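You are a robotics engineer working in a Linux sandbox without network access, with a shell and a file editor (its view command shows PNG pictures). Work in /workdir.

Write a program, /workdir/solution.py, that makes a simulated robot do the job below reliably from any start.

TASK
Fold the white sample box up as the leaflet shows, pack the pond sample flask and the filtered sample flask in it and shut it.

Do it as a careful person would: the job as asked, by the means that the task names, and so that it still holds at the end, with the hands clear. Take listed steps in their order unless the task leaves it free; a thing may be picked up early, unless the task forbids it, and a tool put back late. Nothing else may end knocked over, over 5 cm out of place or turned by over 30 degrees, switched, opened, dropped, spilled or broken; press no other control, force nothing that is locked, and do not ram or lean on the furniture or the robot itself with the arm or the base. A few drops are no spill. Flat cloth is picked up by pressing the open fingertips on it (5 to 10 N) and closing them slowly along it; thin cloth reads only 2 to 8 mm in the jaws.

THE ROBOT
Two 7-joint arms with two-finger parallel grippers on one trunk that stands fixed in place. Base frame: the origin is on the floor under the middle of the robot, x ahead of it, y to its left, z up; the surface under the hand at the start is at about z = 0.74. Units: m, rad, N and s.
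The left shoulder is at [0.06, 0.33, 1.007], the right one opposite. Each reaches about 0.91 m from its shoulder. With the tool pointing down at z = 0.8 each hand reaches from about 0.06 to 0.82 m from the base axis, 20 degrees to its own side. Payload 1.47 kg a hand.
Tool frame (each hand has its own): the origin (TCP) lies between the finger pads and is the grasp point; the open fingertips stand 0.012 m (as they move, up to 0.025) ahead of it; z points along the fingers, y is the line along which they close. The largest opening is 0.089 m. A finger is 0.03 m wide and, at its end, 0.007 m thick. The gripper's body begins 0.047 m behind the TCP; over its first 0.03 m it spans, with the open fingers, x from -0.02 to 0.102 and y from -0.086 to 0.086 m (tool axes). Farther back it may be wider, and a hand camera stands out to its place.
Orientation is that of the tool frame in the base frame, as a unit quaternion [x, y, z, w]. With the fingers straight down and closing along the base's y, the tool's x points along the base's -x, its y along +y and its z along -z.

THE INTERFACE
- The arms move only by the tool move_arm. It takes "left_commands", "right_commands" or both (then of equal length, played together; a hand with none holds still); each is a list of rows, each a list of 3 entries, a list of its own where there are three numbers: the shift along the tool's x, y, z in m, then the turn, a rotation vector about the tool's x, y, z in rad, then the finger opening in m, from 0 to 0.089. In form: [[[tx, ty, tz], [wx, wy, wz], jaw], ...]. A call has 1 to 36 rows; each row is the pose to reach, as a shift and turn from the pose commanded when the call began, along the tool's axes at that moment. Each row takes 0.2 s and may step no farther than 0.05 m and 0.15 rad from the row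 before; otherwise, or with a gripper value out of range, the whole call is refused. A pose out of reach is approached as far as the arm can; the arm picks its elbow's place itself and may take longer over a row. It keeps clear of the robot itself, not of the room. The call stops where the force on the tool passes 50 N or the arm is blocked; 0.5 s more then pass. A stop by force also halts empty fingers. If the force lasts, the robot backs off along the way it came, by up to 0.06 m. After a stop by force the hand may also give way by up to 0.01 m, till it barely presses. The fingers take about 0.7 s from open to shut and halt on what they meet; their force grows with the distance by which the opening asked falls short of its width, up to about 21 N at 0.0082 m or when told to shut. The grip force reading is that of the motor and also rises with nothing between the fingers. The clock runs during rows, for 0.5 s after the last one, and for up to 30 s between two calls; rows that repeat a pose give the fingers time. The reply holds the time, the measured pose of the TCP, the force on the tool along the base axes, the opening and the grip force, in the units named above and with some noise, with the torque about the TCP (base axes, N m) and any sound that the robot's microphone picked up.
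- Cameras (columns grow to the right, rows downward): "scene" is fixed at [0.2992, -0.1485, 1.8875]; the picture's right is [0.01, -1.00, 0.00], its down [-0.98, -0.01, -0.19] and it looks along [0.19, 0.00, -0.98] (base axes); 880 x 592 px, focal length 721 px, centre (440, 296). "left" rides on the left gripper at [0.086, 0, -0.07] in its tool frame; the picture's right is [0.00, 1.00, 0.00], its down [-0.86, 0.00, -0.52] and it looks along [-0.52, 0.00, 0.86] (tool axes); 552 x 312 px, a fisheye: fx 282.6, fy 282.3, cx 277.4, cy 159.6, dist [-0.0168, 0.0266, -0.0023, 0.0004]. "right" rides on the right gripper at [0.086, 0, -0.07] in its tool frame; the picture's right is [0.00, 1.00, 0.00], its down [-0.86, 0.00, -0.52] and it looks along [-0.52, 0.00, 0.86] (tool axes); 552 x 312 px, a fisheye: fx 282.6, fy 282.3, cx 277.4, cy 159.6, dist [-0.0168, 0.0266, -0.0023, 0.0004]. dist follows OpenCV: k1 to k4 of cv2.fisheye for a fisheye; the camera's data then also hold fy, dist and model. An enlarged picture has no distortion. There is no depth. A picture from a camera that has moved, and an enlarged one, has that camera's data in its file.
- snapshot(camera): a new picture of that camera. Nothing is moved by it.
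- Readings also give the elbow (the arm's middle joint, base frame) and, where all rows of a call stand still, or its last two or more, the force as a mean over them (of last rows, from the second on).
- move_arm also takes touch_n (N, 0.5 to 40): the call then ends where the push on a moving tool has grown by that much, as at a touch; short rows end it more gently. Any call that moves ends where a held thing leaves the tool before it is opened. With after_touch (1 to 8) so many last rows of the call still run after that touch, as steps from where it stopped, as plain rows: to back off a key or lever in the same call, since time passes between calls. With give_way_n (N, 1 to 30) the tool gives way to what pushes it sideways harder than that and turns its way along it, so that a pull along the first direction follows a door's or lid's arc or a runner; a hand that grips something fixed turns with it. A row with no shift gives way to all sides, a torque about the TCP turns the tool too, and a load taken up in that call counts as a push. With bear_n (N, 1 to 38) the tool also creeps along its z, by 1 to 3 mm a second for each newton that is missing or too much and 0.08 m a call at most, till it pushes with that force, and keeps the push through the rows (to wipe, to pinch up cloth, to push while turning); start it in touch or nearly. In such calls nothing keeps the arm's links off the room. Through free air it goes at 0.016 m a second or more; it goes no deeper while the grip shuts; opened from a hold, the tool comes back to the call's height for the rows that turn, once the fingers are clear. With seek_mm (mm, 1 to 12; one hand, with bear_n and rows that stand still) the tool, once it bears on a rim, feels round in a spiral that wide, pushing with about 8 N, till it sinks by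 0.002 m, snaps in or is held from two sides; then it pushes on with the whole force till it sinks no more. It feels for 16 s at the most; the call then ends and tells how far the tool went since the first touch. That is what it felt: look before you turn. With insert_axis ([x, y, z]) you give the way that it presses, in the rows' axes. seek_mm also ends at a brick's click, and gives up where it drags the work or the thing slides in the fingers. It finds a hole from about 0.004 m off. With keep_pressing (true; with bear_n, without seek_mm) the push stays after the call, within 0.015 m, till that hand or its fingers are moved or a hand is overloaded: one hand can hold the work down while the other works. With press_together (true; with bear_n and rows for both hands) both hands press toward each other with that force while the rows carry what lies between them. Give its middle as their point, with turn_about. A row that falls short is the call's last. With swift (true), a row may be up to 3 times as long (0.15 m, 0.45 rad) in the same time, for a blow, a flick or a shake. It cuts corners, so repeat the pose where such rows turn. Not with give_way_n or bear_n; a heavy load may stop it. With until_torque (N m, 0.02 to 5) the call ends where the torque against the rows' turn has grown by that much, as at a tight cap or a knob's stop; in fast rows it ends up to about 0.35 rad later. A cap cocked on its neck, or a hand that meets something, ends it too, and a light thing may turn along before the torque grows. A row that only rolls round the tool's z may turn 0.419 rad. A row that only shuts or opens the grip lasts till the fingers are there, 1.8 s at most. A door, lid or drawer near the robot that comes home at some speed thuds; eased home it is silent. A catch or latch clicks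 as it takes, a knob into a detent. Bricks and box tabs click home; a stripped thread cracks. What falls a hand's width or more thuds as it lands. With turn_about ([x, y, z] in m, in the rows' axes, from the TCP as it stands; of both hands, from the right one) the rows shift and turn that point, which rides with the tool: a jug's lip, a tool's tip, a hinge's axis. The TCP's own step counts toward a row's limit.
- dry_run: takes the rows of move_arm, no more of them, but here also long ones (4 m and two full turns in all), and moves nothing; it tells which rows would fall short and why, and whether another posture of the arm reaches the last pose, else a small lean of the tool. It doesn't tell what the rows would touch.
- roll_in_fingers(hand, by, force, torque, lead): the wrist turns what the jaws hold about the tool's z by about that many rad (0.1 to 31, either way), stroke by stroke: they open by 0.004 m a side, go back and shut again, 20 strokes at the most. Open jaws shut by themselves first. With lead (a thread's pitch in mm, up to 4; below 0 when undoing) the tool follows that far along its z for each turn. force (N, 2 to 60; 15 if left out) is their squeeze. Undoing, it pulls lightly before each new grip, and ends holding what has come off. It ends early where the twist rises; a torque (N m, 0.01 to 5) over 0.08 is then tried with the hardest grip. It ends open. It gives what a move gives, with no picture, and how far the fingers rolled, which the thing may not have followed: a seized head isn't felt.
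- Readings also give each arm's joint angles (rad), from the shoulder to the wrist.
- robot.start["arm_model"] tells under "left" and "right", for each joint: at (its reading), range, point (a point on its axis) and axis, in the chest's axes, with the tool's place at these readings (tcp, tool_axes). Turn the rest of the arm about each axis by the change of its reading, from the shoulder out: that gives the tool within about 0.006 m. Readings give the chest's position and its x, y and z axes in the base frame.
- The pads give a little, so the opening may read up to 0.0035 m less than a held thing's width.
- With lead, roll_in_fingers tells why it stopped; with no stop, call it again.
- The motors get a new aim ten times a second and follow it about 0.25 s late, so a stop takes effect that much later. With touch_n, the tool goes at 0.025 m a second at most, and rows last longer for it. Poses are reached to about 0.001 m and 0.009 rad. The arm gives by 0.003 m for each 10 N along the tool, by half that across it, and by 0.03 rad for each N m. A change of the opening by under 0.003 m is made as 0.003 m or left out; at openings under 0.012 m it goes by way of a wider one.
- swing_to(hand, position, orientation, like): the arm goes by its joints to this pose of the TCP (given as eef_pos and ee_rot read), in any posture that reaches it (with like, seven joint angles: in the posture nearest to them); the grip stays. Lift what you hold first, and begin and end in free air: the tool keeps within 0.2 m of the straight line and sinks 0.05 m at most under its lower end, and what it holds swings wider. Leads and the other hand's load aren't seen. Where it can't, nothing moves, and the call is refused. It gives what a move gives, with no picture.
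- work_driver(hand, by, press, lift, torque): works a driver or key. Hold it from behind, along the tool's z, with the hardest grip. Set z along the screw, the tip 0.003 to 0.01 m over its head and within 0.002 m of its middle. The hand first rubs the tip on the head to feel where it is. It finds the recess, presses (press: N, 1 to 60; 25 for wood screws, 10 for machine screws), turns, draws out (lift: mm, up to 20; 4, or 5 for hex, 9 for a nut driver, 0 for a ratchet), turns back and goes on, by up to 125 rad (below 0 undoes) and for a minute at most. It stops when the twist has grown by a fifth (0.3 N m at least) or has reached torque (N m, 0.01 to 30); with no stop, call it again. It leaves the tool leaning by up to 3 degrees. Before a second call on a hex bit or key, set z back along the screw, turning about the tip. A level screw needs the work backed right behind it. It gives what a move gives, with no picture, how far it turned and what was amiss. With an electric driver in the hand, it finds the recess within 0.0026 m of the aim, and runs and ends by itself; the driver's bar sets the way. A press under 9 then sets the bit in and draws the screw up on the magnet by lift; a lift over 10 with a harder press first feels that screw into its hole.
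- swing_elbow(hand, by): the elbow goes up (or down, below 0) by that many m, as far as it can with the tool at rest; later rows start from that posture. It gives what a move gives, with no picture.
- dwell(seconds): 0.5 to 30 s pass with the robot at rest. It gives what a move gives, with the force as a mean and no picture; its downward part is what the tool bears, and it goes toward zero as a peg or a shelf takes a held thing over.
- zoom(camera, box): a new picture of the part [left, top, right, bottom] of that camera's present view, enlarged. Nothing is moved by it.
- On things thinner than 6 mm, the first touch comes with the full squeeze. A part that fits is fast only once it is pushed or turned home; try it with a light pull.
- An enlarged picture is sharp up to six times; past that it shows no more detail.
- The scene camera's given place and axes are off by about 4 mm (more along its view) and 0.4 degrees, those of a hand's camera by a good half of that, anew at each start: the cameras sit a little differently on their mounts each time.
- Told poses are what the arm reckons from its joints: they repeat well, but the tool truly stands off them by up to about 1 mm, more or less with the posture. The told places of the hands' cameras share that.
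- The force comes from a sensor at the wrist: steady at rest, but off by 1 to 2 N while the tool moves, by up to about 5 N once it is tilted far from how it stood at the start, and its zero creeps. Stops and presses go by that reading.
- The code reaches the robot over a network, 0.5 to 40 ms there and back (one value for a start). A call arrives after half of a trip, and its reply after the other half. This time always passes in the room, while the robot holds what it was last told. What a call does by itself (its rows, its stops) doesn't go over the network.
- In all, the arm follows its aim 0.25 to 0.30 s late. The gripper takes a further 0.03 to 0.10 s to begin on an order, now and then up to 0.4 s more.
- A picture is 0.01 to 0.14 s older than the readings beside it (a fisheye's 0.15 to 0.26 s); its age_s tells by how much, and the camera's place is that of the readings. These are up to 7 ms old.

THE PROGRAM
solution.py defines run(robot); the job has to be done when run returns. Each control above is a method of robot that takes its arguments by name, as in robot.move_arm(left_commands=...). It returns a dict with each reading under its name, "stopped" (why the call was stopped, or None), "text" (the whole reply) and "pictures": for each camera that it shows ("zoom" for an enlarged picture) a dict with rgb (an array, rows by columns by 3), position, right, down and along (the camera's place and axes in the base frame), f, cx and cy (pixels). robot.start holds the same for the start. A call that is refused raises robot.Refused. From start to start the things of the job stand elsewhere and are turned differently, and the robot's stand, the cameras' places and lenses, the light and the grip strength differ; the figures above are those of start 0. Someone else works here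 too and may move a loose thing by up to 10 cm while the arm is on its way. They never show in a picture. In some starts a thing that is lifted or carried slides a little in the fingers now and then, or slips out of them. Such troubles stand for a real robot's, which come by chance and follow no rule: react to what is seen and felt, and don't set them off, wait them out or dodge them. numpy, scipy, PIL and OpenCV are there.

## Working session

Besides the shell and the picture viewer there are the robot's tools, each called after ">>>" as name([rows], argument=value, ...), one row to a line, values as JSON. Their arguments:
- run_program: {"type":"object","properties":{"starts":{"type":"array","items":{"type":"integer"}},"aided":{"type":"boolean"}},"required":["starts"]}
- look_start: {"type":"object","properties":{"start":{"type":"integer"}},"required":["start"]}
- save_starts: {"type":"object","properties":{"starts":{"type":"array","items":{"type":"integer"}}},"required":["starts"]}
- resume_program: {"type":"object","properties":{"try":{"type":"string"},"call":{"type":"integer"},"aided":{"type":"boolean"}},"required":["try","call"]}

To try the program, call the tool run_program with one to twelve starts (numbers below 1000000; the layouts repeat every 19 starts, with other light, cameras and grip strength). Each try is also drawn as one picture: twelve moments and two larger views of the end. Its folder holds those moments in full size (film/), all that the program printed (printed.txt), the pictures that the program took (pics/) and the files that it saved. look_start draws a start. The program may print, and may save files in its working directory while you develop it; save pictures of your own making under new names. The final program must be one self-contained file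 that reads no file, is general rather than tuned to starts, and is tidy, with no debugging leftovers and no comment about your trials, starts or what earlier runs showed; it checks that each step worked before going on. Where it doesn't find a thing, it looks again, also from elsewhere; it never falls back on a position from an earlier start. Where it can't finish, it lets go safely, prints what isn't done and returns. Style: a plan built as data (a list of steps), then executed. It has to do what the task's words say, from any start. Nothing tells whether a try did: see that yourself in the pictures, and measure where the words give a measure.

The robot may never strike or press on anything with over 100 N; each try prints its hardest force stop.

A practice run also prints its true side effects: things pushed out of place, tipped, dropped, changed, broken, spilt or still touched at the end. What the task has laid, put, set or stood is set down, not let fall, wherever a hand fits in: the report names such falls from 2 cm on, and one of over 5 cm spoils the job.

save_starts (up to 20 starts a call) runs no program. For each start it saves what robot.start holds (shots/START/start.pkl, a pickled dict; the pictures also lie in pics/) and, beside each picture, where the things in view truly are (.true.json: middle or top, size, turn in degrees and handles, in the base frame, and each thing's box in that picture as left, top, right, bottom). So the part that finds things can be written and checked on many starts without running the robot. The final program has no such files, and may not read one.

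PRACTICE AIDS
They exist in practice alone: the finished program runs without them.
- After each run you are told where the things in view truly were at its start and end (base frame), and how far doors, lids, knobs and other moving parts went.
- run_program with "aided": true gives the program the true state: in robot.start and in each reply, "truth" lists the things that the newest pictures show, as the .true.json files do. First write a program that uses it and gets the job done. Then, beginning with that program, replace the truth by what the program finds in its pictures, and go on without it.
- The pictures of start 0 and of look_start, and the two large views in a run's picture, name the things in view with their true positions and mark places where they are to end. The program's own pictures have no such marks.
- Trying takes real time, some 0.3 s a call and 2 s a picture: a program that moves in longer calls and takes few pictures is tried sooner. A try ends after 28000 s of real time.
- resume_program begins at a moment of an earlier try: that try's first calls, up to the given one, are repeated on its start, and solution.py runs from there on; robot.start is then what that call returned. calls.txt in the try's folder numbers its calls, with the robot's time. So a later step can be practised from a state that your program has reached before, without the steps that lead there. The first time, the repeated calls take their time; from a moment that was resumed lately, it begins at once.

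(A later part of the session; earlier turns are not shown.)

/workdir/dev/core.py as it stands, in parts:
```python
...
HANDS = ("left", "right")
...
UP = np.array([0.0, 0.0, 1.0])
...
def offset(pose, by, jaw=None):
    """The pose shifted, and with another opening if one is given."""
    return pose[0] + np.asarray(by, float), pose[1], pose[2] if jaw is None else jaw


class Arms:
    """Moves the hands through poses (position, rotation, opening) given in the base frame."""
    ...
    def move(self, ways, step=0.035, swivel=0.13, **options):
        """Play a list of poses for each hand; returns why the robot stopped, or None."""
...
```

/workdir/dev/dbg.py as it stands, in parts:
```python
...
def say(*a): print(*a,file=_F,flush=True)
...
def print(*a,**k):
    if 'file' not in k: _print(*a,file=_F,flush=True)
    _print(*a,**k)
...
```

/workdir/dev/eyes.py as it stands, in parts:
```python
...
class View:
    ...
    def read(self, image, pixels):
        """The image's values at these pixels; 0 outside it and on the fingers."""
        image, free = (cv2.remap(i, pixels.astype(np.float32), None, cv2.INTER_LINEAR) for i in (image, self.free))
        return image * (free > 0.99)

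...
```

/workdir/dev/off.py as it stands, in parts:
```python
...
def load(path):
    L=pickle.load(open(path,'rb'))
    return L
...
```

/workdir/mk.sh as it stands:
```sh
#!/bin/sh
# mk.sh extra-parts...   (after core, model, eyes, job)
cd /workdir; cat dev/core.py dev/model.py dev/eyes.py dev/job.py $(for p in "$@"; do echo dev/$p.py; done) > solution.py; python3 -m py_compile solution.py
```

```bash
cd /workdir; awk '$2>853 && $2<872' runs/079_start2010/calls.txt | tr '\n' ';'; echo; awk '$2>172 && $2<189' runs/079_start2015/calls.txt | tr '\n' ';'; echo;  awk '$2>632 && $2<680' runs/079_start2000/calls.txt | tr '\n' ';'; echo; for s in 2005 2013; do grep -B1 "lift the far side" runs/079_start$s/trace.txt | cut -c1-250; done
cat > dev/t15.py <<'EOF'
def run(robot):
    def rep(tag,r): say(tag,r['time'],*[(h[0],r[h+'_eef_pos'],r[h+'_wrist_force'],r.get(h+'_mean force'),r[h+'_finger_gap'],r[h+'_joint angles']) for h in HANDS])
    rep('start',robot.start); say(robot.start['text'][:900])
    for i in range(6): rep(i,robot.dwell(seconds=.5))
EOF
./mk.sh dbg t15
```

```text
452 853.7 s dwell;453 853.8 s snapshot;454 853.8 s snapshot;455 858.8 s move_arm;456 860.5 s move_arm;457 862.2 s move_arm;458 863.8 s move_arm;459 865.1 s move_arm;460 867.2 s move_arm;461 868.8 s move_arm;462 870.8 s move_arm;
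110 172.4 s move_arm;111 173.4 s dwell;112 173.4 s snapshot;113 173.5 s snapshot;114 177.1 s move_arm;115 179.6 s move_arm;116 181.5 s move_arm;117 183.3 s move_arm;118 184.6 s move_arm;119 185.6 s move_arm;120 187.5 s move_arm;
332 632.4 s move_arm;333 633.4 s dwell;334 633.4 s snapshot;335 633.4 s snapshot;336 638.0 s move_arm;337 639.8 s move_arm;338 641.7 s move_arm;339 643.5 s move_arm;340 645.3 s move_arm;341 646.9 s move_arm;342 648.2 s move_arm;343 650.4 s move_arm;344 651.4 s move_arm;345 652.6 s move_arm;346 653.6 s move_arm;347 655.8 s move_arm;348 658.0 s move_arm;349 660.5 s move_arm;350 664.7 s move_arm;351 665.5 s move_arm;352 666.5 s dwell;353 666.5 s snapshot;354 666.5 s snapshot;355 671.0 s move_arm;356 672.9 s move_arm;357 674.9 s move_arm;358 676.6 s move_arm;359 678.8 s move_arm;
      L (10,-0.7|-0,2|0)(10,-0.7|1,3|-0)(9,-0.8|3,5|-0)(8,-0.8|3,6|-1)(7,-0.7|5,6|-1)(7,-0.7|8,5|-1)(7,-0.7|10,5|-1)(6,-0.6|13,5|-2)(6,-0.5|16,5|-2)(-30,35.6|0,0|0)(10,41.0|0,0|0)
[168s] #23 lift the far side @0.501,-0.164,180 LS=9 LFE=-3
      L (10,-0.7|-2,4|0)(10,-0.6|1,3|-0)(10,-0.7|2,5|-1)(8,-0.7|3,6|-1)(7,-0.7|5,6|-1)(7,-0.7|7,5|-1)(7,-0.6|11,5|-1)(6,-0.5|14,4|-2)(-19,46.3|10,8|-2)(12,41.9|-0,0|0)
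[206s] #25 lift the far side @0.502,-0.166,179 LS=24 LFE=-0
      L (10,-0.4|-1,2|-0)(10,-0.5|2,4|-1)(9,-0.5|3,5|-1)(8,-0.6|4,6|-1)(7,-0.2|6,5|-1)(7,-0.1|9,5|-1)(7,-0.5|12,4|-2)(6,-0.4|15,5|-2)(-28,36.4|0,-0|-0)(13,41.3|-0,-0|-0)
[173s] #22 lift the far side @0.501,-0.164,179 LS=6 LFE=-3
      L (11,-0.5|-0,3|-0)(11,-0.5|-0,5|-0)(11,-0.5|3,5|-1)(9,-0.4|4,6|-1)(8,-0.3|5,5|-1)(8,-0.3|9,5|-1)(7,-0.4|10,5|-1)(7,-0.3|14,3|-2)(-18,46.6|10,8|-1)(13,42.1|-0,-0|-0)
[213s] #24 lift the far side @0.502,-0.167,179 LS=24
```

>>> resume_program(try="079_start2015", call=118)

```text
start 2015: the program ran to its end; ended at 191 s after 6 calls; force stops 0; side effects: sample box is still touched; picture: runs/080_start2015/film.png
truly, at the start (base frame, m): white sample box middle [0.579, -0.028, 0.741], turned 144.0 degrees; pond sample flask middle [0.485, 0.226, 0.749], turned 130.0 degrees; white sample box inside top [0.578, -0.03, 0.743], turned 144.0 degrees; filtered sample flask middle [0.749, 0.177, 0.749], turned -43.0 degrees; white sample box left back ear middle [0.616, -0.175, 0.741], turned to 0.0 degrees (shut 90.0, open 0.0); white sample box left side middle [0.673, -0.096, 0.741], turned to -0.0 degrees (shut 90.0, open 0.0); white sample box left lid wing middle [0.547, -0.252, 0.741], turned to 0.0 degrees (shut 90.0, open 0.0); white sample box back wall middle [0.52, -0.111, 0.741], turned to -0.0 degrees (shut 90.0, open 0.0); white sample box lid middle [0.464, -0.189, 0.741], turned to -0.0 degrees (shut 90.0, open 0.0); white sample box left front ear middle [0.73, -0.016, 0.741], turned to -0.0 degrees (shut 90.0, open 0.0); box leaflet middle [0.923, -0.121, 0.873], turned -90.0 degrees; white sample box lid flap middle [0.411, -0.263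, 0.741], turned to -0.0 degrees (shut 90.0, open 0.0); white sample box front wall middle [0.638, 0.054, 0.741], turned to -0.0 degrees (shut 90.0, open 0.0); white sample box right back ear middle [0.428, -0.04, 0.741], turned to 0.0 degrees (shut 90.0, open 0.0); white sample box right lid wing middle [0.378, -0.131, 0.741], turned to 0.0 degrees (shut 90.0, open 0.0); white sample box wall top middle [0.657, 0.081, 0.741], turned to -0.0 degrees (shut 90.0, open 0.0)
truly, at the end (base frame, m): white sample box middle [0.501, -0.165, 0.741], turned 180.0 degrees; pond sample flask middle [0.485, 0.226, 0.749], turned 130.0 degrees; white sample box inside top [0.501, -0.166, 0.743], turned 180.0 degrees; filtered sample flask middle [0.749, 0.177, 0.749], turned -43.0 degrees; white sample box left side middle [0.615, -0.165, 0.753], turned to 23.3 degrees (shut 90.0, open 0.0); white sample box right side middle [0.385, -0.165, 0.742], turned to 0.1 degrees (shut 90.0, open 0.0); white sample box left back ear middle [0.615, -0.262, 0.753], turned to 0.0 degrees (shut 90.0, open 0.0); white sample box front wall middle [0.501, -0.063, 0.741], turned to 0.0 degrees (shut 90.0, open 0.0); white sample box right front ear middle [0.385, -0.067, 0.742], turned to 0.0 degrees (shut 90.0, open 0.0); white sample box back wall middle [0.501, -0.266, 0.741], turned to 0.0 degrees (shut 90.0, open 0.0); white sample box right back ear middle [0.385, -0.262, 0.742], turned to 0.1 degrees (shut 90.0, open 0.0); white sample box wall top middle [0.501, -0.031, 0.742], turned to 0.0 degrees (shut 90.0, open 0.0); white sample box left front ear middle [0.615, -0.067, 0.753], turned to 0.0 degrees (shut 90.0, open 0.0); white sample box inner wall middle [0.501, 0.002, 0.742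], turned to 0.0 degrees (shut 90.0, open 0.0); white sample box left lid wing middle [0.605, -0.365, 0.742], turned to 0.0 degrees (shut 90.0, open 0.0); white sample box lid middle [0.501, -0.362, 0.742], turned to -0.0 degrees (shut 90.0, open 0.0)
truly, parts that move: white sample box left back ear turns from 90 (shut) to 0 (open) degrees: 0 at the start, 0 to 0 on the way, 0 at the end; white sample box left side turns from 90 (shut) to 0 (open) degrees: -0 at the start, -0 to 54.1 on the way, 23.3 at the end; white sample box left lid wing turns from 90 (shut) to 0 (open) degrees: 0 at the start, 0 to 0 on the way, 0 at the end; white sample box back wall turns from 90 (shut) to 0 (open) degrees: -0 at the start, -0 to 0.1 on the way, 0 at the end; white sample box lid turns from 90 (shut) to 0 (open) degrees: -0 at the start, -0 to -0 on the way, -0 at the end; white sample box left front ear turns from 90 (shut) to 0 (open) degrees: -0 at the start, -0 to -0 on the way, 0 at the end; white sample box lid flap turns from 90 (shut) to 0 (open) degrees: -0 at the start, -0 to -0 on the way, 0 at the end; white sample box front wall turns from 90 (shut) to 0 (open) degrees: -0 at the start, -0 to -0 on the way, 0 at the end
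```

>>> resume_program(try="079_start2010", call=460)

```text
start 2010: the program ran to its end; ended at 873 s after 6 calls; force stops 0; side effects: sample box is still touched; picture: runs/081_start2010/film.png
truly, at the start (base frame, m): white sample box middle [0.538, -0.154, 0.741], turned 119.0 degrees; pond sample flask middle [0.417, 0.073, 0.749], turned 74.0 degrees; white sample box inside top [0.537, -0.155, 0.743], turned 119.0 degrees; filtered sample flask middle [0.535, 0.161, 0.749], turned 107.0 degrees; white sample box back wall middle [0.45, -0.203, 0.741], turned to -0.0 degrees (shut 90.0, open 0.0); white sample box lid middle [0.366, -0.25, 0.741], turned to -0.0 degrees (shut 90.0, open 0.0); white sample box left back ear middle [0.509, -0.303, 0.741], turned to 0.0 degrees (shut 90.0, open 0.0); white sample box left lid wing middle [0.414, -0.342, 0.741], turned to 0.0 degrees (shut 90.0, open 0.0); white sample box right back ear middle [0.397, -0.1, 0.741], turned to 0.0 degrees (shut 90.0, open 0.0); white sample box left side middle [0.595, -0.255, 0.741], turned to -0.0 degrees (shut 90.0, open 0.0); white sample box right lid wing middle [0.312, -0.16, 0.741], turned to 0.0 degrees (shut 90.0, open 0.0); white sample box lid flap middle [0.286, -0.294, 0.741], turned to -0.0 degrees (shut 90.0, open 0.0); white sample box right side middle [0.482, -0.052, 0.741], turned to -0.0 degrees (shut 90.0, open 0.0); white sample box right front ear middle [0.567, -0.005, 0.741], turned to -0.0 degrees (shut 90.0, open 0.0); white sample box front wall middle [0.627, -0.105, 0.741], turned to -0.0 degrees (shut 90.0, open 0.0); white sample box left front ear middle [0.68, -0.208, 0.741], turned to -0.0 degrees (shut 90.0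, open 0.0)
truly, at the end (base frame, m): white sample box middle [0.448, -0.075, 0.741], turned 180.0 degrees; pond sample flask middle [0.415, 0.148, 0.749], turned 0.0 degrees; white sample box inside top [0.448, -0.076, 0.743], turned 180.0 degrees; filtered sample flask middle [0.535, 0.161, 0.749], turned 107.0 degrees; white sample box right lid wing middle [0.365, -0.275, 0.764], turned to 89.9 degrees (shut 90.0, open 0.0); white sample box inner wall middle [0.448, -0.01, 0.772], turned to 93.1 degrees (shut 90.0, open 0.0); white sample box front wall middle [0.448, -0.003, 0.771], turned to 89.5 degrees (shut 90.0, open 0.0); white sample box wall top middle [0.448, -0.006, 0.801], turned to 86.2 degrees (shut 90.0, open 0.0); white sample box left side middle [0.535, -0.075, 0.771], turned to 89.1 degrees (shut 90.0, open 0.0); white sample box left front ear middle [0.506, -0.006, 0.771], turned to 89.6 degrees (shut 90.0, open 0.0); white sample box left back ear middle [0.505, -0.145, 0.771], turned to 86.8 degrees (shut 90.0, open 0.0); white sample box right front ear middle [0.391, -0.006, 0.771], turned to 89.6 degrees (shut 90.0, open 0.0); white sample box right side middle [0.361, -0.074, 0.771], turned to 89.0 degrees (shut 90.0, open 0.0); white sample box lid middle [0.447, -0.272, 0.742], turned to -0.0 degrees (shut 90.0, open 0.0); white sample box right back ear middle [0.39, -0.145, 0.771], turned to 86.1 degrees (shut 90.0, open 0.0); white sample box lid flap middle [0.447, -0.348, 0.764], turned to 66.6 degrees (shut 90.0, open 0.0)
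truly, parts that move: white sample box back wall turns from 90 (shut) to 0 (open) degrees: -0 at the start, -1.3 to 0.3 on the way, 0 at the end; white sample box lid turns from 90 (shut) to 0 (open) degrees: -0 at the start, -0.3 to 0.4 on the way, -0 at the end; white sample box left back ear turns from 90 (shut) to 0 (open) degrees: 0 at the start, -16.3 to 146.8 on the way, 86.8 at the end; white sample box left lid wing turns from 90 (shut) to 0 (open) degrees: 0 at the start, 0 to 155.8 on the way, 92.9 at the end; white sample box right back ear turns from 90 (shut) to 0 (open) degrees: 0 at the start, -12.9 to 146 on the way, 86.1 at the end; white sample box left side turns from 90 (shut) to 0 (open) degrees: -0 at the start, -0.1 to 142.2 on the way, 89.1 at the end; white sample box right lid wing turns from 90 (shut) to 0 (open) degrees: 0 at the start, -0.3 to 151 on the way, 89.9 at the end; white sample box lid flap turns from 90 (shut) to 0 (open) degrees: -0 at the start, -0 to 114.1 on the way, 66.6 at the end
```

```bash
cd /workdir; grep -E "^(start|[0-9]) " runs/080_start2015/trace.txt | sed "s/('r'.*//" | cut -c1-200; grep -E "^(start|[0-9]) " runs/081_start2010/trace.txt | sed "s/('r'.*//" | cut -c1-200; sed -n 2,6p runs/081_start2010/trace.txt | cut -c1-400
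```

```text
start 184.6 ('l', [0.457, -0.156, 0.7712], [-6.5, 7.1, 23.2], [-6.6, 7.32, 23.06], 0.0, [0.705, 0.651, 0.157, 1.836, 0.443, 0.408, 1.995]) 
0 185.6 ('l', [0.4571, -0.1561, 0.7712], [-6.4, 7.1, 23.0], [-6.47, 7.14, 22.96], 0.0, [0.705, 0.651, 0.157, 1.836, 0.443, 0.408, 1.995]) 
1 186.7 ('l', [0.4571, -0.1562, 0.7712], [-6.4, 7.0, 22.9], [-6.35, 7.01, 22.91], 0.0, [0.705, 0.651, 0.157, 1.836, 0.443, 0.408, 1.995]) 
2 187.7 ('l', [0.4572, -0.1562, 0.7712], [-6.1, 6.9, 22.6], [-6.24, 6.88, 22.84], 0.0, [0.705, 0.651, 0.157, 1.834, 0.443, 0.408, 1.995]) 
3 188.7 ('l', [0.4572, -0.1563, 0.7712], [-6.1, 6.5, 22.3], [-6.15, 6.76, 22.73], 0.0, [0.705, 0.651, 0.157, 1.834, 0.443, 0.408, 1.995]) 
4 189.7 ('l', [0.4573, -0.1563, 0.7712], [-5.8, 6.5, 22.5], [-6.02, 6.61, 22.62], 0.0, [0.705, 0.651, 0.157, 1.834, 0.443, 0.407, 1.995]) 
5 190.7 ('l', [0.4573, -0.1564, 0.7712], [-6.0, 6.8, 22.4], [-5.94, 6.53, 22.52], 0.0, [0.705, 0.651, 0.157, 1.834, 0.443, 0.407, 1.995]) 
start 867.2 ('l', [0.4634, -0.0648, 0.7693], [-6.7, 8.0, 25.0], [-6.55, 8.01, 24.75], 0.0, [0.126, 0.642, 0.634, 1.981, -0.407, 0.522, 2.538]) 
0 868.2 ('l', [0.4634, -0.0649, 0.7693], [-6.4, 7.7, 25.1], [-6.46, 7.85, 25.02], 0.0, [0.126, 0.642, 0.634, 1.981, -0.407, 0.522, 2.538]) 
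1 869.3 ('l', [0.4635, -0.065, 0.7693], [-6.4, 7.5, 24.9], [-6.31, 7.67, 24.91], 0.0, [0.126, 0.642, 0.634, 1.981, -0.407, 0.522, 2.538]) 
2 870.3 ('l', [0.4635, -0.065, 0.7693], [-6.1, 7.5, 25.0], [-6.21, 7.51, 24.83], 0.0, [0.126, 0.642, 0.634, 1.981, -0.407, 0.52, 2.538]) 
3 871.3 ('l', [0.4636, -0.0651, 0.7693], [-6.0, 6.9, 24.7], [-6.07, 7.39, 24.73], 0.0, [0.126, 0.642, 0.634, 1.981, -0.407, 0.52, 2.538]) 
4 872.3 ('l', [0.4636, -0.0651, 0.7693], [-6.0, 7.0, 24.8], [-5.97, 7.25, 24.65], 0.0, [0.126, 0.642, 0.634, 1.981, -0.407, 0.52, 2.538]) 
5 873.3 ('l', [0.4637, -0.0652, 0.7693], [-5.9, 7.1, 24.5], [-5.87, 7.12, 24.58], 0.0, [0.126, 0.642, 0.634, 1.981, -0.407, 0.52, 2.538]) 
time: 867.2
left_eef_pos: [0.4634, -0.0648, 0.7693]
left_ee_rot: [0.707, 0.7, -0.071, 0.075]
left_wrist_force: [-6.7, 8.0, 25.0]
left_mean force: [-6.55, 8.01, 24.75]
```

```bash
cd /workdir; cat > dev/t15.py <<'EOF'
def run(robot):
    a=Arms(robot); h='left'
    def rep(tag,why):
        r=a.reply; say(tag,r['time'],r[h+'_eef_pos'],r[h+'_wrist_force'],r[h+'_moment'],r[h+'_finger_gap'],r[h+'_grasp_force'],why and r['text'][:1500])
    rep('start',None)
    for i in range(12):
        d=-.0024 if i%2==0 else .0024
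        why=a.move({h:[offset(a.aim[h],UP*d)]*3},step=.003); rep(i,why)
        if why: break
EOF
./mk.sh dbg t15
```

```text
(no output)
```

>>> resume_program(try="079_start2015", call=118)

```text
start 2015: the program ran to its end; ended at 186 s after 1 calls; force stops 1, the hardest at 50 N; side effects: sample box is still touched; picture: runs/082_start2015/film.png
truly, at the start (base frame, m): white sample box middle [0.579, -0.028, 0.741], turned 144.0 degrees; pond sample flask middle [0.485, 0.226, 0.749], turned 130.0 degrees; white sample box inside top [0.578, -0.03, 0.743], turned 144.0 degrees; filtered sample flask middle [0.749, 0.177, 0.749], turned -43.0 degrees; white sample box left back ear middle [0.616, -0.175, 0.741], turned to 0.0 degrees (shut 90.0, open 0.0); white sample box left side middle [0.673, -0.096, 0.741], turned to -0.0 degrees (shut 90.0, open 0.0); white sample box left lid wing middle [0.547, -0.252, 0.741], turned to 0.0 degrees (shut 90.0, open 0.0); white sample box back wall middle [0.52, -0.111, 0.741], turned to -0.0 degrees (shut 90.0, open 0.0); white sample box lid middle [0.464, -0.189, 0.741], turned to -0.0 degrees (shut 90.0, open 0.0); white sample box left front ear middle [0.73, -0.016, 0.741], turned to -0.0 degrees (shut 90.0, open 0.0); box leaflet middle [0.923, -0.121, 0.873], turned -90.0 degrees; white sample box lid flap middle [0.411, -0.263, 0.741], turned to -0.0 degrees (shut 90.0, open 0.0); white sample box front wall middle [0.638, 0.054, 0.741], turned to -0.0 degrees (shut 90.0, open 0.0); white sample box right back ear middle [0.428, -0.04, 0.741], turned to 0.0 degrees (shut 90.0, open 0.0); white sample box right lid wing middle [0.378, -0.131, 0.741], turned to 0.0 degrees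 (shut 90.0, open 0.0); white sample box wall top middle [0.657, 0.081, 0.741], turned to -0.0 degrees (shut 90.0, open 0.0)
truly, at the end (base frame, m): white sample box middle [0.502, -0.166, 0.741], turned 180.0 degrees; pond sample flask middle [0.485, 0.226, 0.749], turned 130.0 degrees; white sample box inside top [0.502, -0.167, 0.743], turned 180.0 degrees; filtered sample flask middle [0.749, 0.177, 0.749], turned -43.0 degrees; white sample box left side middle [0.616, -0.166, 0.753], turned to 23.2 degrees (shut 90.0, open 0.0); white sample box right side middle [0.386, -0.166, 0.742], turned to 0.2 degrees (shut 90.0, open 0.0); white sample box left back ear middle [0.615, -0.263, 0.753], turned to 0.0 degrees (shut 90.0, open 0.0); white sample box front wall middle [0.502, -0.064, 0.742], turned to 0.1 degrees (shut 90.0, open 0.0); white sample box right front ear middle [0.386, -0.068, 0.742], turned to 0.1 degrees (shut 90.0, open 0.0); white sample box back wall middle [0.502, -0.267, 0.742], turned to 0.0 degrees (shut 90.0, open 0.0); white sample box right back ear middle [0.386, -0.263, 0.742], turned to 0.1 degrees (shut 90.0, open 0.0); white sample box left front ear middle [0.615, -0.068, 0.753], turned to 0.0 degrees (shut 90.0, open 0.0); white sample box wall top middle [0.502, -0.031, 0.742], turned to 0.0 degrees (shut 90.0, open 0.0); white sample box inner wall middle [0.502, 0.001, 0.742], turned to 0.0 degrees (shut 90.0, open 0.0); white sample box left lid wing middle [0.606, -0.366, 0.742], turned to 0.0 degrees (shut 90.0, open 0.0); white sample box lid middle [0.502, -0.363, 0.742], turned to -0.0 degrees (shut 90.0, open 0.0)
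truly, parts that move: white sample box left back ear turns from 90 (shut) to 0 (open) degrees: 0 at the start, 0 to 0 on the way, 0 at the end; white sample box left side turns from 90 (shut) to 0 (open) degrees: -0 at the start, -0 to 23.3 on the way, 23.2 at the end; white sample box left lid wing turns from 90 (shut) to 0 (open) degrees: 0 at the start, 0 to 0 on the way, 0 at the end; white sample box back wall turns from 90 (shut) to 0 (open) degrees: -0 at the start, -0 to -0 on the way, 0 at the end; white sample box lid turns from 90 (shut) to 0 (open) degrees: -0 at the start, -0 to -0 on the way, -0 at the end; white sample box left front ear turns from 90 (shut) to 0 (open) degrees: -0 at the start, -0 to -0 on the way, 0 at the end; white sample box lid flap turns from 90 (shut) to 0 (open) degrees: -0 at the start, -0 to -0 on the way, -0 at the end; white sample box front wall turns from 90 (shut) to 0 (open) degrees: -0 at the start, -0 to 0.1 on the way, 0.1 at the end
```

```bash
cd /workdir; cut -c1-300 runs/082_start2015/trace.txt
```

```text
start 184.6 [0.457, -0.156, 0.7712] [-6.5, 7.1, 23.2] [0.38, 0.2, 0.02] 0.0 22.2 None
   [186s] stop: ['left'] stopped in row 3 (left hand): the force on the tool passed its limit at 50 N (the readings are from after the stop); the commanded pose is now the measured one [([0.709, 0.651, 0.154, 1.833, 0.442, 0.408, 1.997], [0.4583, -0.1574, 0.7718], [-0.1, 0.2, 1.8]), ([-0.138, 0.819,
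0 185.6 [0.4583, -0.1574, 0.7718] [-0.1, 0.2, 1.8] [0.03, 0.0, 0.02] 0.0 22.0 time: 185.6
left_eef_pos: [0.4583, -0.1574, 0.7718]
left_ee_rot: [0.696, 0.691, -0.137, 0.139]
left_wrist_force: [-0.1, 0.2, 1.8]
left_mean force: [-4.26, 5.54, 23.69]
left_moment: [0.03, 0.0, 0.02]
left_finger_gap: 0.0
left_grasp_force: 22.0
left_joint angles: [0.709, 0.651, 0.154, 1.833, 0.442, 0.408, 1.997]
left_elbow: [0.2212, 0.1811, 1.2091]
right_eef_pos: [0.6673, -0.1919, 0.7697]
right_ee_rot: [-0.705, 0.709, 0.002, -0.001]
right_wrist_force: [-0.2, -0.2, 0.0]
right_mean force: [-0.66, -0.38, 0.24]
right_moment: [0.02, -0.05, 0.03]
right_finger_gap: 0.0
right_grasp_force: 22.6
right_joint angles: [-0.138, 0.819, 0.468, 1.522, -0.428, 0.906, 2.047]
right_elbow: [0.307, -0.3403, 1.1729]
left joints allow a turn about the tool's z of: [6.109, -1.396]
chest position: [-0.0001, 0.0001, 1.0069]
chest axes: [[1.0, 0.0, 0.0], [0.0, 1.0, 0.0], [0.0, 0.0, 1.0]]
stops so far: 1, the hardest at 50 N
stopped in row 3 (left hand): the force on the tool passed its limit at 50 N (the readings are from after the stop); the commanded pose is now the measured one
```

```bash
cd /workdir; cat > dev/t15.py <<'EOF'
def run(robot):
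    a=Arms(robot); h='left'
    def rep(tag,why):
        r=a.reply; say(tag,r['time'],r[h+'_eef_pos'],r[h+'_wrist_force'],r.get(h+'_mean force'),r[h+'_moment'],r[h+'_finger_gap'],r[h+'_grasp_force'],why and why[:40])
    rep('start',None)
    for i in range(16):
        d=-.0005 if i<12 else .001
        why=a.move({h:[offset(a.aim[h],UP*d)]*3},step=.003); rep(i,why)
        if why: break
EOF
./mk.sh dbg t15
```

```text
(no output)
```

>>> resume_program(try="079_start2015", call=118)

```text
start 2015: the program ran to its end; ended at 187 s after 2 calls; force stops 1, the hardest at 50 N; side effects: sample box is still touched; picture: runs/083_start2015/film.png
truly, at the start (base frame, m): white sample box middle [0.579, -0.028, 0.741], turned 144.0 degrees; pond sample flask middle [0.485, 0.226, 0.749], turned 130.0 degrees; white sample box inside top [0.578, -0.03, 0.743], turned 144.0 degrees; filtered sample flask middle [0.749, 0.177, 0.749], turned -43.0 degrees; white sample box left back ear middle [0.616, -0.175, 0.741], turned to 0.0 degrees (shut 90.0, open 0.0); white sample box left side middle [0.673, -0.096, 0.741], turned to -0.0 degrees (shut 90.0, open 0.0); white sample box left lid wing middle [0.547, -0.252, 0.741], turned to 0.0 degrees (shut 90.0, open 0.0); white sample box back wall middle [0.52, -0.111, 0.741], turned to -0.0 degrees (shut 90.0, open 0.0); white sample box lid middle [0.464, -0.189, 0.741], turned to -0.0 degrees (shut 90.0, open 0.0); white sample box left front ear middle [0.73, -0.016, 0.741], turned to -0.0 degrees (shut 90.0, open 0.0); box leaflet middle [0.923, -0.121, 0.873], turned -90.0 degrees; white sample box lid flap middle [0.411, -0.263, 0.741], turned to -0.0 degrees (shut 90.0, open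 0.0); white sample box front wall middle [0.638, 0.054, 0.741], turned to -0.0 degrees (shut 90.0, open 0.0); white sample box right back ear middle [0.428, -0.04, 0.741], turned to 0.0 degrees (shut 90.0, open 0.0); white sample box right lid wing middle [0.378, -0.131, 0.741], turned to 0.0 degrees (shut 90.0, open 0.0); white sample box wall top middle [0.657, 0.081, 0.741], turned to -0.0 degrees (shut 90.0, open 0.0)
truly, at the end (base frame, m): white sample box middle [0.502, -0.165, 0.741], turned 180.0 degrees; pond sample flask middle [0.485, 0.226, 0.749], turned 130.0 degrees; white sample box inside top [0.502, -0.167, 0.743], turned 180.0 degrees; filtered sample flask middle [0.749, 0.177, 0.749], turned -43.0 degrees; white sample box left side middle [0.615, -0.165, 0.753], turned to 23.2 degrees (shut 90.0, open 0.0); white sample box right side middle [0.385, -0.165, 0.742], turned to 0.2 degrees (shut 90.0, open 0.0); white sample box left back ear middle [0.615, -0.263, 0.753], turned to 0.0 degrees (shut 90.0, open 0.0); white sample box front wall middle [0.502, -0.064, 0.742], turned to 0.0 degrees (shut 90.0, open 0.0); white sample box right front ear middle [0.386, -0.068, 0.742], turned to 0.0 degrees (shut 90.0, open 0.0); white sample box back wall middle [0.502, -0.267, 0.741], turned to 0.0 degrees (shut 90.0, open 0.0); white sample box right back ear middle [0.386, -0.263, 0.742], turned to 0.1 degrees (shut 90.0, open 0.0); white sample box left front ear middle [0.615, -0.068, 0.753], turned to 0.0 degrees (shut 90.0, open 0.0); white sample box wall top middle [0.502, -0.031, 0.742], turned to 0.0 degrees (shut 90.0, open 0.0); white sample box inner wall middle [0.502, 0.001, 0.742], turned to 0.0 degrees (shut 90.0, open 0.0);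 white sample box left lid wing middle [0.606, -0.366, 0.742], turned to 0.0 degrees (shut 90.0, open 0.0); white sample box lid middle [0.502, -0.363, 0.742], turned to -0.0 degrees (shut 90.0, open 0.0)
truly, parts that move: white sample box left back ear turns from 90 (shut) to 0 (open) degrees: 0 at the start, 0 to 0 on the way, 0 at the end; white sample box left side turns from 90 (shut) to 0 (open) degrees: -0 at the start, -0 to 23.3 on the way, 23.2 at the end; white sample box left lid wing turns from 90 (shut) to 0 (open) degrees: 0 at the start, 0 to 0 on the way, 0 at the end; white sample box back wall turns from 90 (shut) to 0 (open) degrees: -0 at the start, -0 to -0 on the way, 0 at the end; white sample box lid turns from 90 (shut) to 0 (open) degrees: -0 at the start, -0 to -0 on the way, -0 at the end; white sample box left front ear turns from 90 (shut) to 0 (open) degrees: -0 at the start, -0 to -0 on the way, 0 at the end; white sample box lid flap turns from 90 (shut) to 0 (open) degrees: -0 at the start, -0 to -0 on the way, -0 at the end; white sample box front wall turns from 90 (shut) to 0 (open) degrees: -0 at the start, -0 to -0 on the way, 0 at the end
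```

```bash
cd /workdir; cut -c1-160 runs/083_start2015/trace.txt
```

```text
start 184.6 [0.457, -0.156, 0.7712] [-6.5, 7.1, 23.2] [-6.6, 7.32, 23.06] [0.38, 0.2, 0.02] 0.0 22.2 None
0 185.8 [0.4571, -0.1561, 0.7712] [-6.5, 7.4, 23.0] [-6.42, 7.09, 22.94] [0.31, 0.17, 0.03] 0.0 22.0 None
   [187s] stop: ['left'] stopped in row 3 (left hand): the force on the tool passed its limit at 50 N (the readings are from after the stop); the commanded pose
1 186.7 [0.4581, -0.1569, 0.7719] [-0.3, 0.7, 2.6] [-11.29, 15.04, 41.0] [0.05, 0.06, -0.01] 0.0 22.2 stopped in row 3 (left hand): the force 
```

```bash
cd /workdir; ls shots | tr '\n' ' '; python3 - <<'EOF'
import json,glob,re
import numpy as np
edge={}
for f in glob.glob('runs/*/trace.txt'):
    m=re.search(r'edge ([.\d]+)',open(f).read())
    if m: edge[int(f.split('start')[1].split('/')[0])%19]=float(m.group(1))
print()
for s in range(19):
    T={}
    for f in glob.glob(f'shots/{s}/pics/*.true.json'):
        d=json.load(open(f))
        for t in (d if isinstance(d,list) else d.get('things',d.get('truth',[]))): T[t['name']]=t
    def g(n):
        t=T.get(n)
        return '-' if not t else f"({t['centre'][0]:.3f},{t['centre'][1]:.3f},{t['yaw']%360:.0f})"
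    print(s,edge.get(s),g('white sample box'),g('pond sample flask'),g('filtered sample flask'),g('box leaflet'),[n for n in T if 'sample' not in n and 'leaflet' not in n])
EOF
```

```text
0 1 10 11 12 13 14 15 16 17 18 2 3 4 5 6 7 8 9 
0 0.335 (0.472,-0.168,196) (0.606,0.139,292) (0.662,-0.021,106) - []
1 0.385 (0.579,-0.029,144) (0.485,0.226,130) (0.749,0.177,317) - []
2 0.286 (0.540,-0.271,5) (0.468,0.127,334) (0.574,0.115,139) - []
3 0.336 (0.537,-0.103,142) (0.625,0.149,199) (0.412,0.081,90) - []
4 0.286 (0.599,-0.134,170) (0.425,0.187,246) (0.431,0.067,258) (0.862,-0.125,269) []
5 0.286 (0.465,-0.067,173) (0.419,0.195,11) (0.614,0.200,89) - []
6 0.286 (0.519,-0.224,154) (0.468,0.059,55) (0.364,-0.008,162) - []
7 0.286 (0.510,-0.201,208) (0.517,0.107,128) (0.629,0.042,58) - []
8 0.386 (0.537,0.027,192) (0.729,0.170,329) (0.769,0.263,21) - []
9 0.285 (0.422,-0.188,213) (0.624,0.024,70) (0.406,0.077,51) - []
10 0.386 (0.524,-0.006,197) (0.548,0.328,266) (0.714,0.202,174) - []
11 0.336 (0.531,-0.184,202) (0.422,0.180,166) (0.645,0.091,196) - []
12 0.336 (0.579,-0.062,170) (0.435,0.165,178) (0.638,0.207,169) - []
13 0.386 (0.590,-0.145,193) (0.466,0.214,58) (0.707,0.106,343) - []
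14 0.285 (0.482,-0.246,153) (0.409,0.017,240) (0.572,0.055,87) - []
15 0.336 (0.538,-0.154,119) (0.417,0.073,74) (0.535,0.161,107) - []
16 0.286 (0.556,-0.119,180) (0.410,0.190,269) (0.585,0.193,285) - []
17 0.336 (0.529,-0.062,188) (0.551,0.222,241) (0.663,0.162,341) - []
18 0.386 (0.616,-0.218,183) (0.501,0.155,262) (0.700,0.105,33) - []
```

View /workdir/runs/079_start2009/film.png

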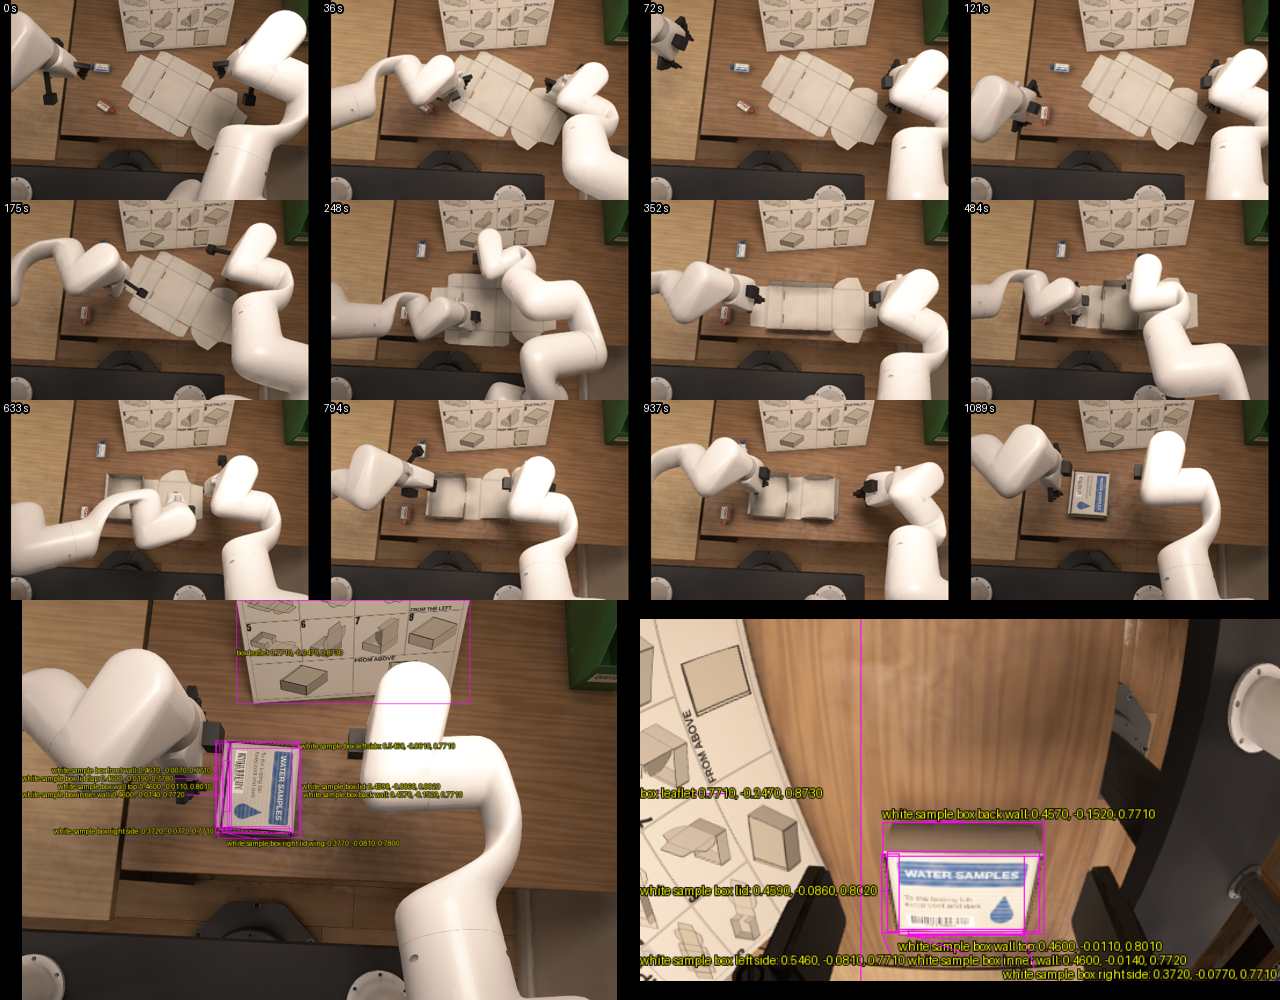

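```bash
cd /workdir; ./mk.sh; python3 -m pyflakes solution.py 2>&1 | head; wc solution.py; grep -n -i "truth\|pickle\|open(\|debug\|trial \|start [0-9]\|run [0-9]" solution.py; python3 - <<'EOF'
import ast,re
src=open('solution.py').read(); tree=ast.parse(src)
names=[n.name for n in ast.walk(tree) if isinstance(n,(ast.FunctionDef,ast.ClassDef))]+[t.id for n in tree.body if isinstance(n,ast.Assign) for t in n.targets if isinstance(t,ast.Name)]
print('unused:',[n for n in names if len(re.findall(r'\b'+n+r'\b',src))<2])
print('longest line',max(map(len,src.splitlines())))
EOF
grep -n "#" solution.py | cut -c1-190; cp solution.py old/solution_084.py
```

```text
python3.13: No module named pyflakes
 1236  8061 64577 solution.py
458:    best = likeliest(views, [trial.changed(adjust(views, trial.changed, spread, (12, 4))) for trial in trials])
unused: ['run']
longest line 148
141:        if why and (self.carrying or "held thing left" not in why):  # card that slides out of the fingers is no reason to stop
226:# The flat blank in its own axes. Each panel: (parent, outward direction, place of its crease along that, outline).
244:MIDDLE = 0.0585  # the Y of the flat blank's middle
328:SHARP = 0.08  # the drop in paleness across two pixels that counts as a clear edge
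580:# A fingertip that holds the card down: its place, its camera's side and its lean, in the box's axes.
583:# How a panel is folded: the hold, the middle of its free edge and how far that is from the crease, the folding
584:# hand's camera side, its lean, its place along the edge, and the angle from which the panel springs back upright.
606:        self.box = blank_at(np.array([0.5, -0.15, TABLE]), 180)  # only where the first look is aimed
612:    # Looking
695:    # Holding and letting go
750:    # Moving the box
834:    # Folding the walls, the wings and the flap
845:        for _ in range(16):  # the push bends the arm upward: keep the fingertip on the table, or level beyond its edge
939:        else:  # it is curled over the ears already
957:        for jaw in 3 * (0.007, 0.008, 0.009, 0.01, 0.0):  # easing the pinch lets the inner wall slide down
968:    # The lid
1046:    # The flasks
1170:# A step: what it is for, its action and arguments, its check (called with the same arguments), where the box
1171:# has to lie for it, and the folds that it leaves, each as (least angle that will do, usual angle).
```

>>> run_program(starts=[3002,3004,3007,3008,3009,3010,3011,3013,3015,3016,3018,3020])

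```text
start 3002: the program ran to its end; ended at 1059 s after 560 calls; force stops 0; side effects: none; picture: runs/084_start3002/film.png
truly, at the start (base frame, m): white sample box middle [0.472, -0.168, 0.741], turned -164.0 degrees; pond sample flask middle [0.606, 0.139, 0.749], turned -68.0 degrees; white sample box inside top [0.473, -0.17, 0.743], turned -164.0 degrees; filtered sample flask middle [0.662, -0.021, 0.749], turned 106.0 degrees; white sample box inner wall middle [0.427, -0.008, 0.741], turned to -0.0 degrees (shut 90.0, open 0.0); white sample box wall top middle [0.436, -0.039, 0.741], turned to -0.0 degrees (shut 90.0, open 0.0); white sample box front wall middle [0.445, -0.071, 0.741], turned to -0.0 degrees (shut 90.0, open 0.0); white sample box left front ear middle [0.557, -0.043, 0.741], turned to -0.0 degrees (shut 90.0, open 0.0); white sample box right back ear middle [0.387, -0.294, 0.741], turned to 0.0 degrees (shut 90.0, open 0.0); white sample box right side middle [0.36, -0.2, 0.741], turned to -0.0 degrees (shut 90.0, open 0.0); white sample box back wall middle [0.5, -0.266, 0.741], turned to -0.0 degrees (shut 90.0, open 0.0); white sample box right front ear middle [0.334, -0.106, 0.741], turned to -0.0 degrees (shut 90.0, open 0.0); white sample box right lid wing middle [0.426, -0.389, 0.741], turned to 0.0 degrees (shut 90.0, open 0.0); white sample box lid middle [0.526, -0.358, 0.741], turned to -0.0 degrees (shut 90.0, open 0.0); white sample box left side middle [0.584, -0.137, 0.741], turned to -0.0 degrees (shut 90.0, open 0.0); white sample box left back ear middle [0.61, -0.231, 0.741], turned to 0.0 degrees (shut 90.0, open 0.0)
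truly, at the end (base frame, m): white sample box middle [0.448, -0.078, 0.741], turned 179.0 degrees; white sample box wall top middle [0.449, -0.009, 0.801], turned to 84.4 degrees (shut 90.0, open 0.0); white sample box lid middle [0.448, -0.085, 0.801], turned to 91.8 degrees (shut 90.0, open 0.0); white sample box lid flap middle [0.449, -0.018, 0.776], turned to 88.0 degrees (shut 90.0, open 0.0); white sample box inner wall middle [0.449, -0.013, 0.772], turned to 94.9 degrees (shut 90.0, open 0.0); white sample box front wall middle [0.449, -0.006, 0.771], turned to 89.5 degrees (shut 90.0, open 0.0); white sample box right lid wing middle [0.366, -0.08, 0.779], turned to 89.5 degrees (shut 90.0, open 0.0); white sample box right side middle [0.361, -0.076, 0.771], turned to 89.2 degrees (shut 90.0, open 0.0); white sample box left side middle [0.535, -0.079, 0.771], turned to 89.4 degrees (shut 90.0, open 0.0); white sample box back wall middle [0.447, -0.151, 0.771], turned to 87.8 degrees (shut 90.0, open 0.0)
truly, parts that move: white sample box inner wall turns from 90 (shut) to 0 (open) degrees: -0 at the start, -0 to 124.4 on the way, 94.9 at the end; white sample box wall top turns from 90 (shut) to 0 (open) degrees: -0 at the start, -0.5 to 86.4 on the way, 84.4 at the end; white sample box front wall turns from 90 (shut) to 0 (open) degrees: -0 at the start, -0.9 to 90.5 on the way, 89.5 at the end; white sample box left front ear turns from 90 (shut) to 0 (open) degrees: -0 at the start, -11.6 to 145.1 on the way, 89.6 at the end; white sample box right back ear turns from 90 (shut) to 0 (open) degrees: 0 at the start, -12 to 153.1 on the way, 89.6 at the end; white sample box right side turns from 90 (shut) to 0 (open) degrees: -0 at the start,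 -0.1 to 140.6 on the way, 89.2 at the end; white sample box back wall turns from 90 (shut) to 0 (open) degrees: -0 at the start, -2.2 to 90.4 on the way, 87.8 at the end; white sample box right front ear turns from 90 (shut) to 0 (open) degrees: -0 at the start, -12 to 146.2 on the way, 89.6 at the end
The box is folded and shut, with both flasks in it.

start 3004: the program ran to its end; ended at 1098 s after 572 calls; force stops 0; side effects: none; picture: runs/084_start3004/film.png
truly, at the start (base frame, m): white sample box middle [0.54, -0.271, 0.741], turned 5.0 degrees; pond sample flask middle [0.468, 0.127, 0.749], turned -26.0 degrees; white sample box inside top [0.539, -0.269, 0.743], turned 5.0 degrees; filtered sample flask middle [0.574, 0.115, 0.749], turned 139.0 degrees; white sample box left side middle [0.424, -0.28, 0.741], turned to -0.0 degrees (shut 90.0, open 0.0); white sample box left front ear middle [0.432, -0.378, 0.741], turned to -0.0 degrees (shut 90.0, open 0.0); white sample box front wall middle [0.548, -0.372, 0.741], turned to -0.0 degrees (shut 90.0, open 0.0); white sample box left back ear middle [0.416, -0.183, 0.741], turned to 0.0 degrees (shut 90.0, open 0.0); white sample box wall top middle [0.551, -0.404, 0.741], turned to -0.0 degrees (shut 90.0, open 0.0); white sample box back wall middle [0.531, -0.17, 0.741], turned to -0.0 degrees (shut 90.0, open 0.0); white sample box inner wall middle [0.554, -0.437, 0.741], turned to -0.0 degrees (shut 90.0, open 0.0); white sample box right side middle [0.655, -0.261, 0.741], turned to -0.0 degrees (shut 90.0, open 0.0); white sample box right front ear middle [0.663, -0.358, 0.741], turned to -0.0 degrees (shut 90.0, open 0.0); white sample box left lid wing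 middle [0.419, -0.08, 0.741], turned to 0.0 degrees (shut 90.0, open 0.0); white sample box right back ear middle [0.647, -0.164, 0.741], turned to 0.0 degrees (shut 90.0, open 0.0); white sample box lid middle [0.523, -0.074, 0.741], turned to 0.0 degrees (shut 90.0, open 0.0)
truly, at the end (base frame, m): white sample box wall top middle [0.463, -0.009, 0.801], turned to 85.4 degrees (shut 90.0, open 0.0); white sample box lid middle [0.462, -0.085, 0.8], turned to 92.4 degrees (shut 90.0, open 0.0); white sample box lid flap middle [0.463, -0.018, 0.775], turned to 87.5 degrees (shut 90.0, open 0.0); white sample box inner wall middle [0.463, -0.013, 0.772], turned to 93.8 degrees (shut 90.0, open 0.0); white sample box front wall middle [0.463, -0.006, 0.771], turned to 89.5 degrees (shut 90.0, open 0.0); white sample box right lid wing middle [0.379, -0.08, 0.778], turned to 88.8 degrees (shut 90.0, open 0.0); white sample box right side middle [0.375, -0.076, 0.771], turned to 89.3 degrees (shut 90.0, open 0.0); white sample box left side middle [0.549, -0.079, 0.771], turned to 89.5 degrees (shut 90.0, open 0.0); white sample box back wall middle [0.461, -0.15, 0.771], turned to 87.9 degrees (shut 90.0, open 0.0); box leaflet middle [0.833, -0.222, 0.873], turned -92.0 degrees
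truly, parts that move: white sample box left side turns from 90 (shut) to 0 (open) degrees: -0 at the start, -0 to 142.4 on the way, 89.5 at the end; white sample box left front ear turns from 90 (shut) to 0 (open) degrees: -0 at the start, -16.7 to 153 on the way, 89.6 at the end; white sample box front wall turns from 90 (shut) to 0 (open) degrees: -0 at the start, -1.1 to 90.5 on the way, 89.5 at the end; white sample box left back ear turns from 90 (shut) to 0 (open) degrees: 0 at the start, -16.7 to 153.6 on the way, 89.5 at the end; white sample box wall top turns from 90 (shut) to 0 (open) degrees: -0 at the start, -0.6 to 87.7 on the way, 85.4 at the end; white sample box back wall turns from 90 (shut) to 0 (open) degrees: -0 at the start, -1.3 to 90.4 on the way, 87.9 at the end; white sample box inner wall turns from 90 (shut) to 0 (open) degrees: -0 at the start, -0 to 123.6 on the way, 93.8 at the end; white sample box right side turns from 90 (shut) to 0 (open) degrees: -0 at the start, -0.1 to 140.8 on the way, 89.3 at the end
Trying to pack the pond sample flask: carrying the pond sample flask was cut short (stopped in row 7 (left hand): the held thing left the tool; the commanded pose is now the measured one).
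The box is folded and shut, with both flasks in it.

start 3007: the program ran to its end; ended at 1049 s after 548 calls; force stops 0; side effects: none; picture: runs/084_start3007/film.png
truly, at the start (base frame, m): white sample box middle [0.465, -0.067, 0.741], turned 173.0 degrees; pond sample flask middle [0.419, 0.195, 0.749], turned 11.0 degrees; white sample box inside top [0.465, -0.069, 0.743], turned 173.0 degrees; filtered sample flask middle [0.614, 0.2, 0.749], turned 89.0 degrees; white sample box right side middle [0.349, -0.054, 0.741], turned to -0.0 degrees (shut 90.0, open 0.0); white sample box right back ear middle [0.338, -0.151, 0.741], turned to 0.0 degrees (shut 90.0, open 0.0); white sample box back wall middle [0.453, -0.168, 0.741], turned to -0.0 degrees (shut 90.0, open 0.0); white sample box right front ear middle [0.361, 0.043, 0.741], turned to -0.0 degrees (shut 90.0, open 0.0); white sample box front wall middle [0.477, 0.033, 0.741], turned to -0.0 degrees (shut 90.0, open 0.0); white sample box wall top middle [0.48, 0.066, 0.741], turned to -0.0 degrees (shut 90.0, open 0.0); white sample box inner wall middle [0.484, 0.098, 0.741], turned to -0.0 degrees (shut 90.0, open 0.0); white sample box right lid wing middle [0.338, -0.255, 0.741], turned to 0.0 degrees (shut 90.0, open 0.0); white sample box left side middle [0.58, -0.081, 0.741], turned to -0.0 degrees (shut 90.0, open 0.0); white sample box lid middle [0.442, -0.263, 0.741], turned to 0.0 degrees (shut 90.0, open 0.0); white sample box left back ear middle [0.569, -0.178, 0.741], turned to 0.0 degrees (shut 90.0, open 0.0); white sample box left front ear middle [0.591, 0.016, 0.741], turned to -0.0 degrees (shut 90.0, open 0.0)
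truly, at the end (base frame, m): white sample box wall top middle [0.461, -0.013, 0.801], turned to 85.4 degrees (shut 90.0, open 0.0); white sample box lid middle [0.461, -0.088, 0.8], turned to 92.4 degrees (shut 90.0, open 0.0); white sample box lid flap middle [0.461, -0.021, 0.775], turned to 87.4 degrees (shut 90.0, open 0.0); white sample box inner wall middle [0.461, -0.017, 0.772], turned to 93.9 degrees (shut 90.0, open 0.0); white sample box front wall middle [0.461, -0.009, 0.771], turned to 89.5 degrees (shut 90.0, open 0.0); white sample box right lid wing middle [0.379, -0.084, 0.778], turned to 89.1 degrees (shut 90.0, open 0.0); white sample box right side middle [0.374, -0.081, 0.771], turned to 89.3 degrees (shut 90.0, open 0.0); white sample box left side middle [0.548, -0.082, 0.771], turned to 89.6 degrees (shut 90.0, open 0.0); white sample box back wall middle [0.46, -0.154, 0.771], turned to 87.9 degrees (shut 90.0, open 0.0); box leaflet middle [0.817, -0.063, 0.873], turned -100.0 degrees
truly, parts that move: white sample box right side turns from 90 (shut) to 0 (open) degrees: -0 at the start, -0.1 to 140.6 on the way, 89.3 at the end; white sample box right back ear turns from 90 (shut) to 0 (open) degrees: 0 at the start, -12 to 147.1 on the way, 89.5 at the end; white sample box back wall turns from 90 (shut) to 0 (open) degrees: -0 at the start, -1.7 to 90.4 on the way, 87.9 at the end; white sample box right front ear turns from 90 (shut) to 0 (open) degrees: -0 at the start, -12 to 146.2 on the way, 89.6 at the end; white sample box front wall turns from 90 (shut) to 0 (open) degrees: -0 at the start, -0.3 to 90.5 on the way, 89.5 at the end; white sample box wall top turns from 90 (shut) to 0 (open) degrees: -0 at the start, -0.4 to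 87.8 on the way, 85.4 at the end; white sample box inner wall turns from 90 (shut) to 0 (open) degrees: -0 at the start, -0 to 124.9 on the way, 93.9 at the end; white sample box right lid wing turns from 90 (shut) to 0 (open) degrees: 0 at the start, 0 to 149.8 on the way, 89.1 at the end
The box is folded and shut, with both flasks in it.

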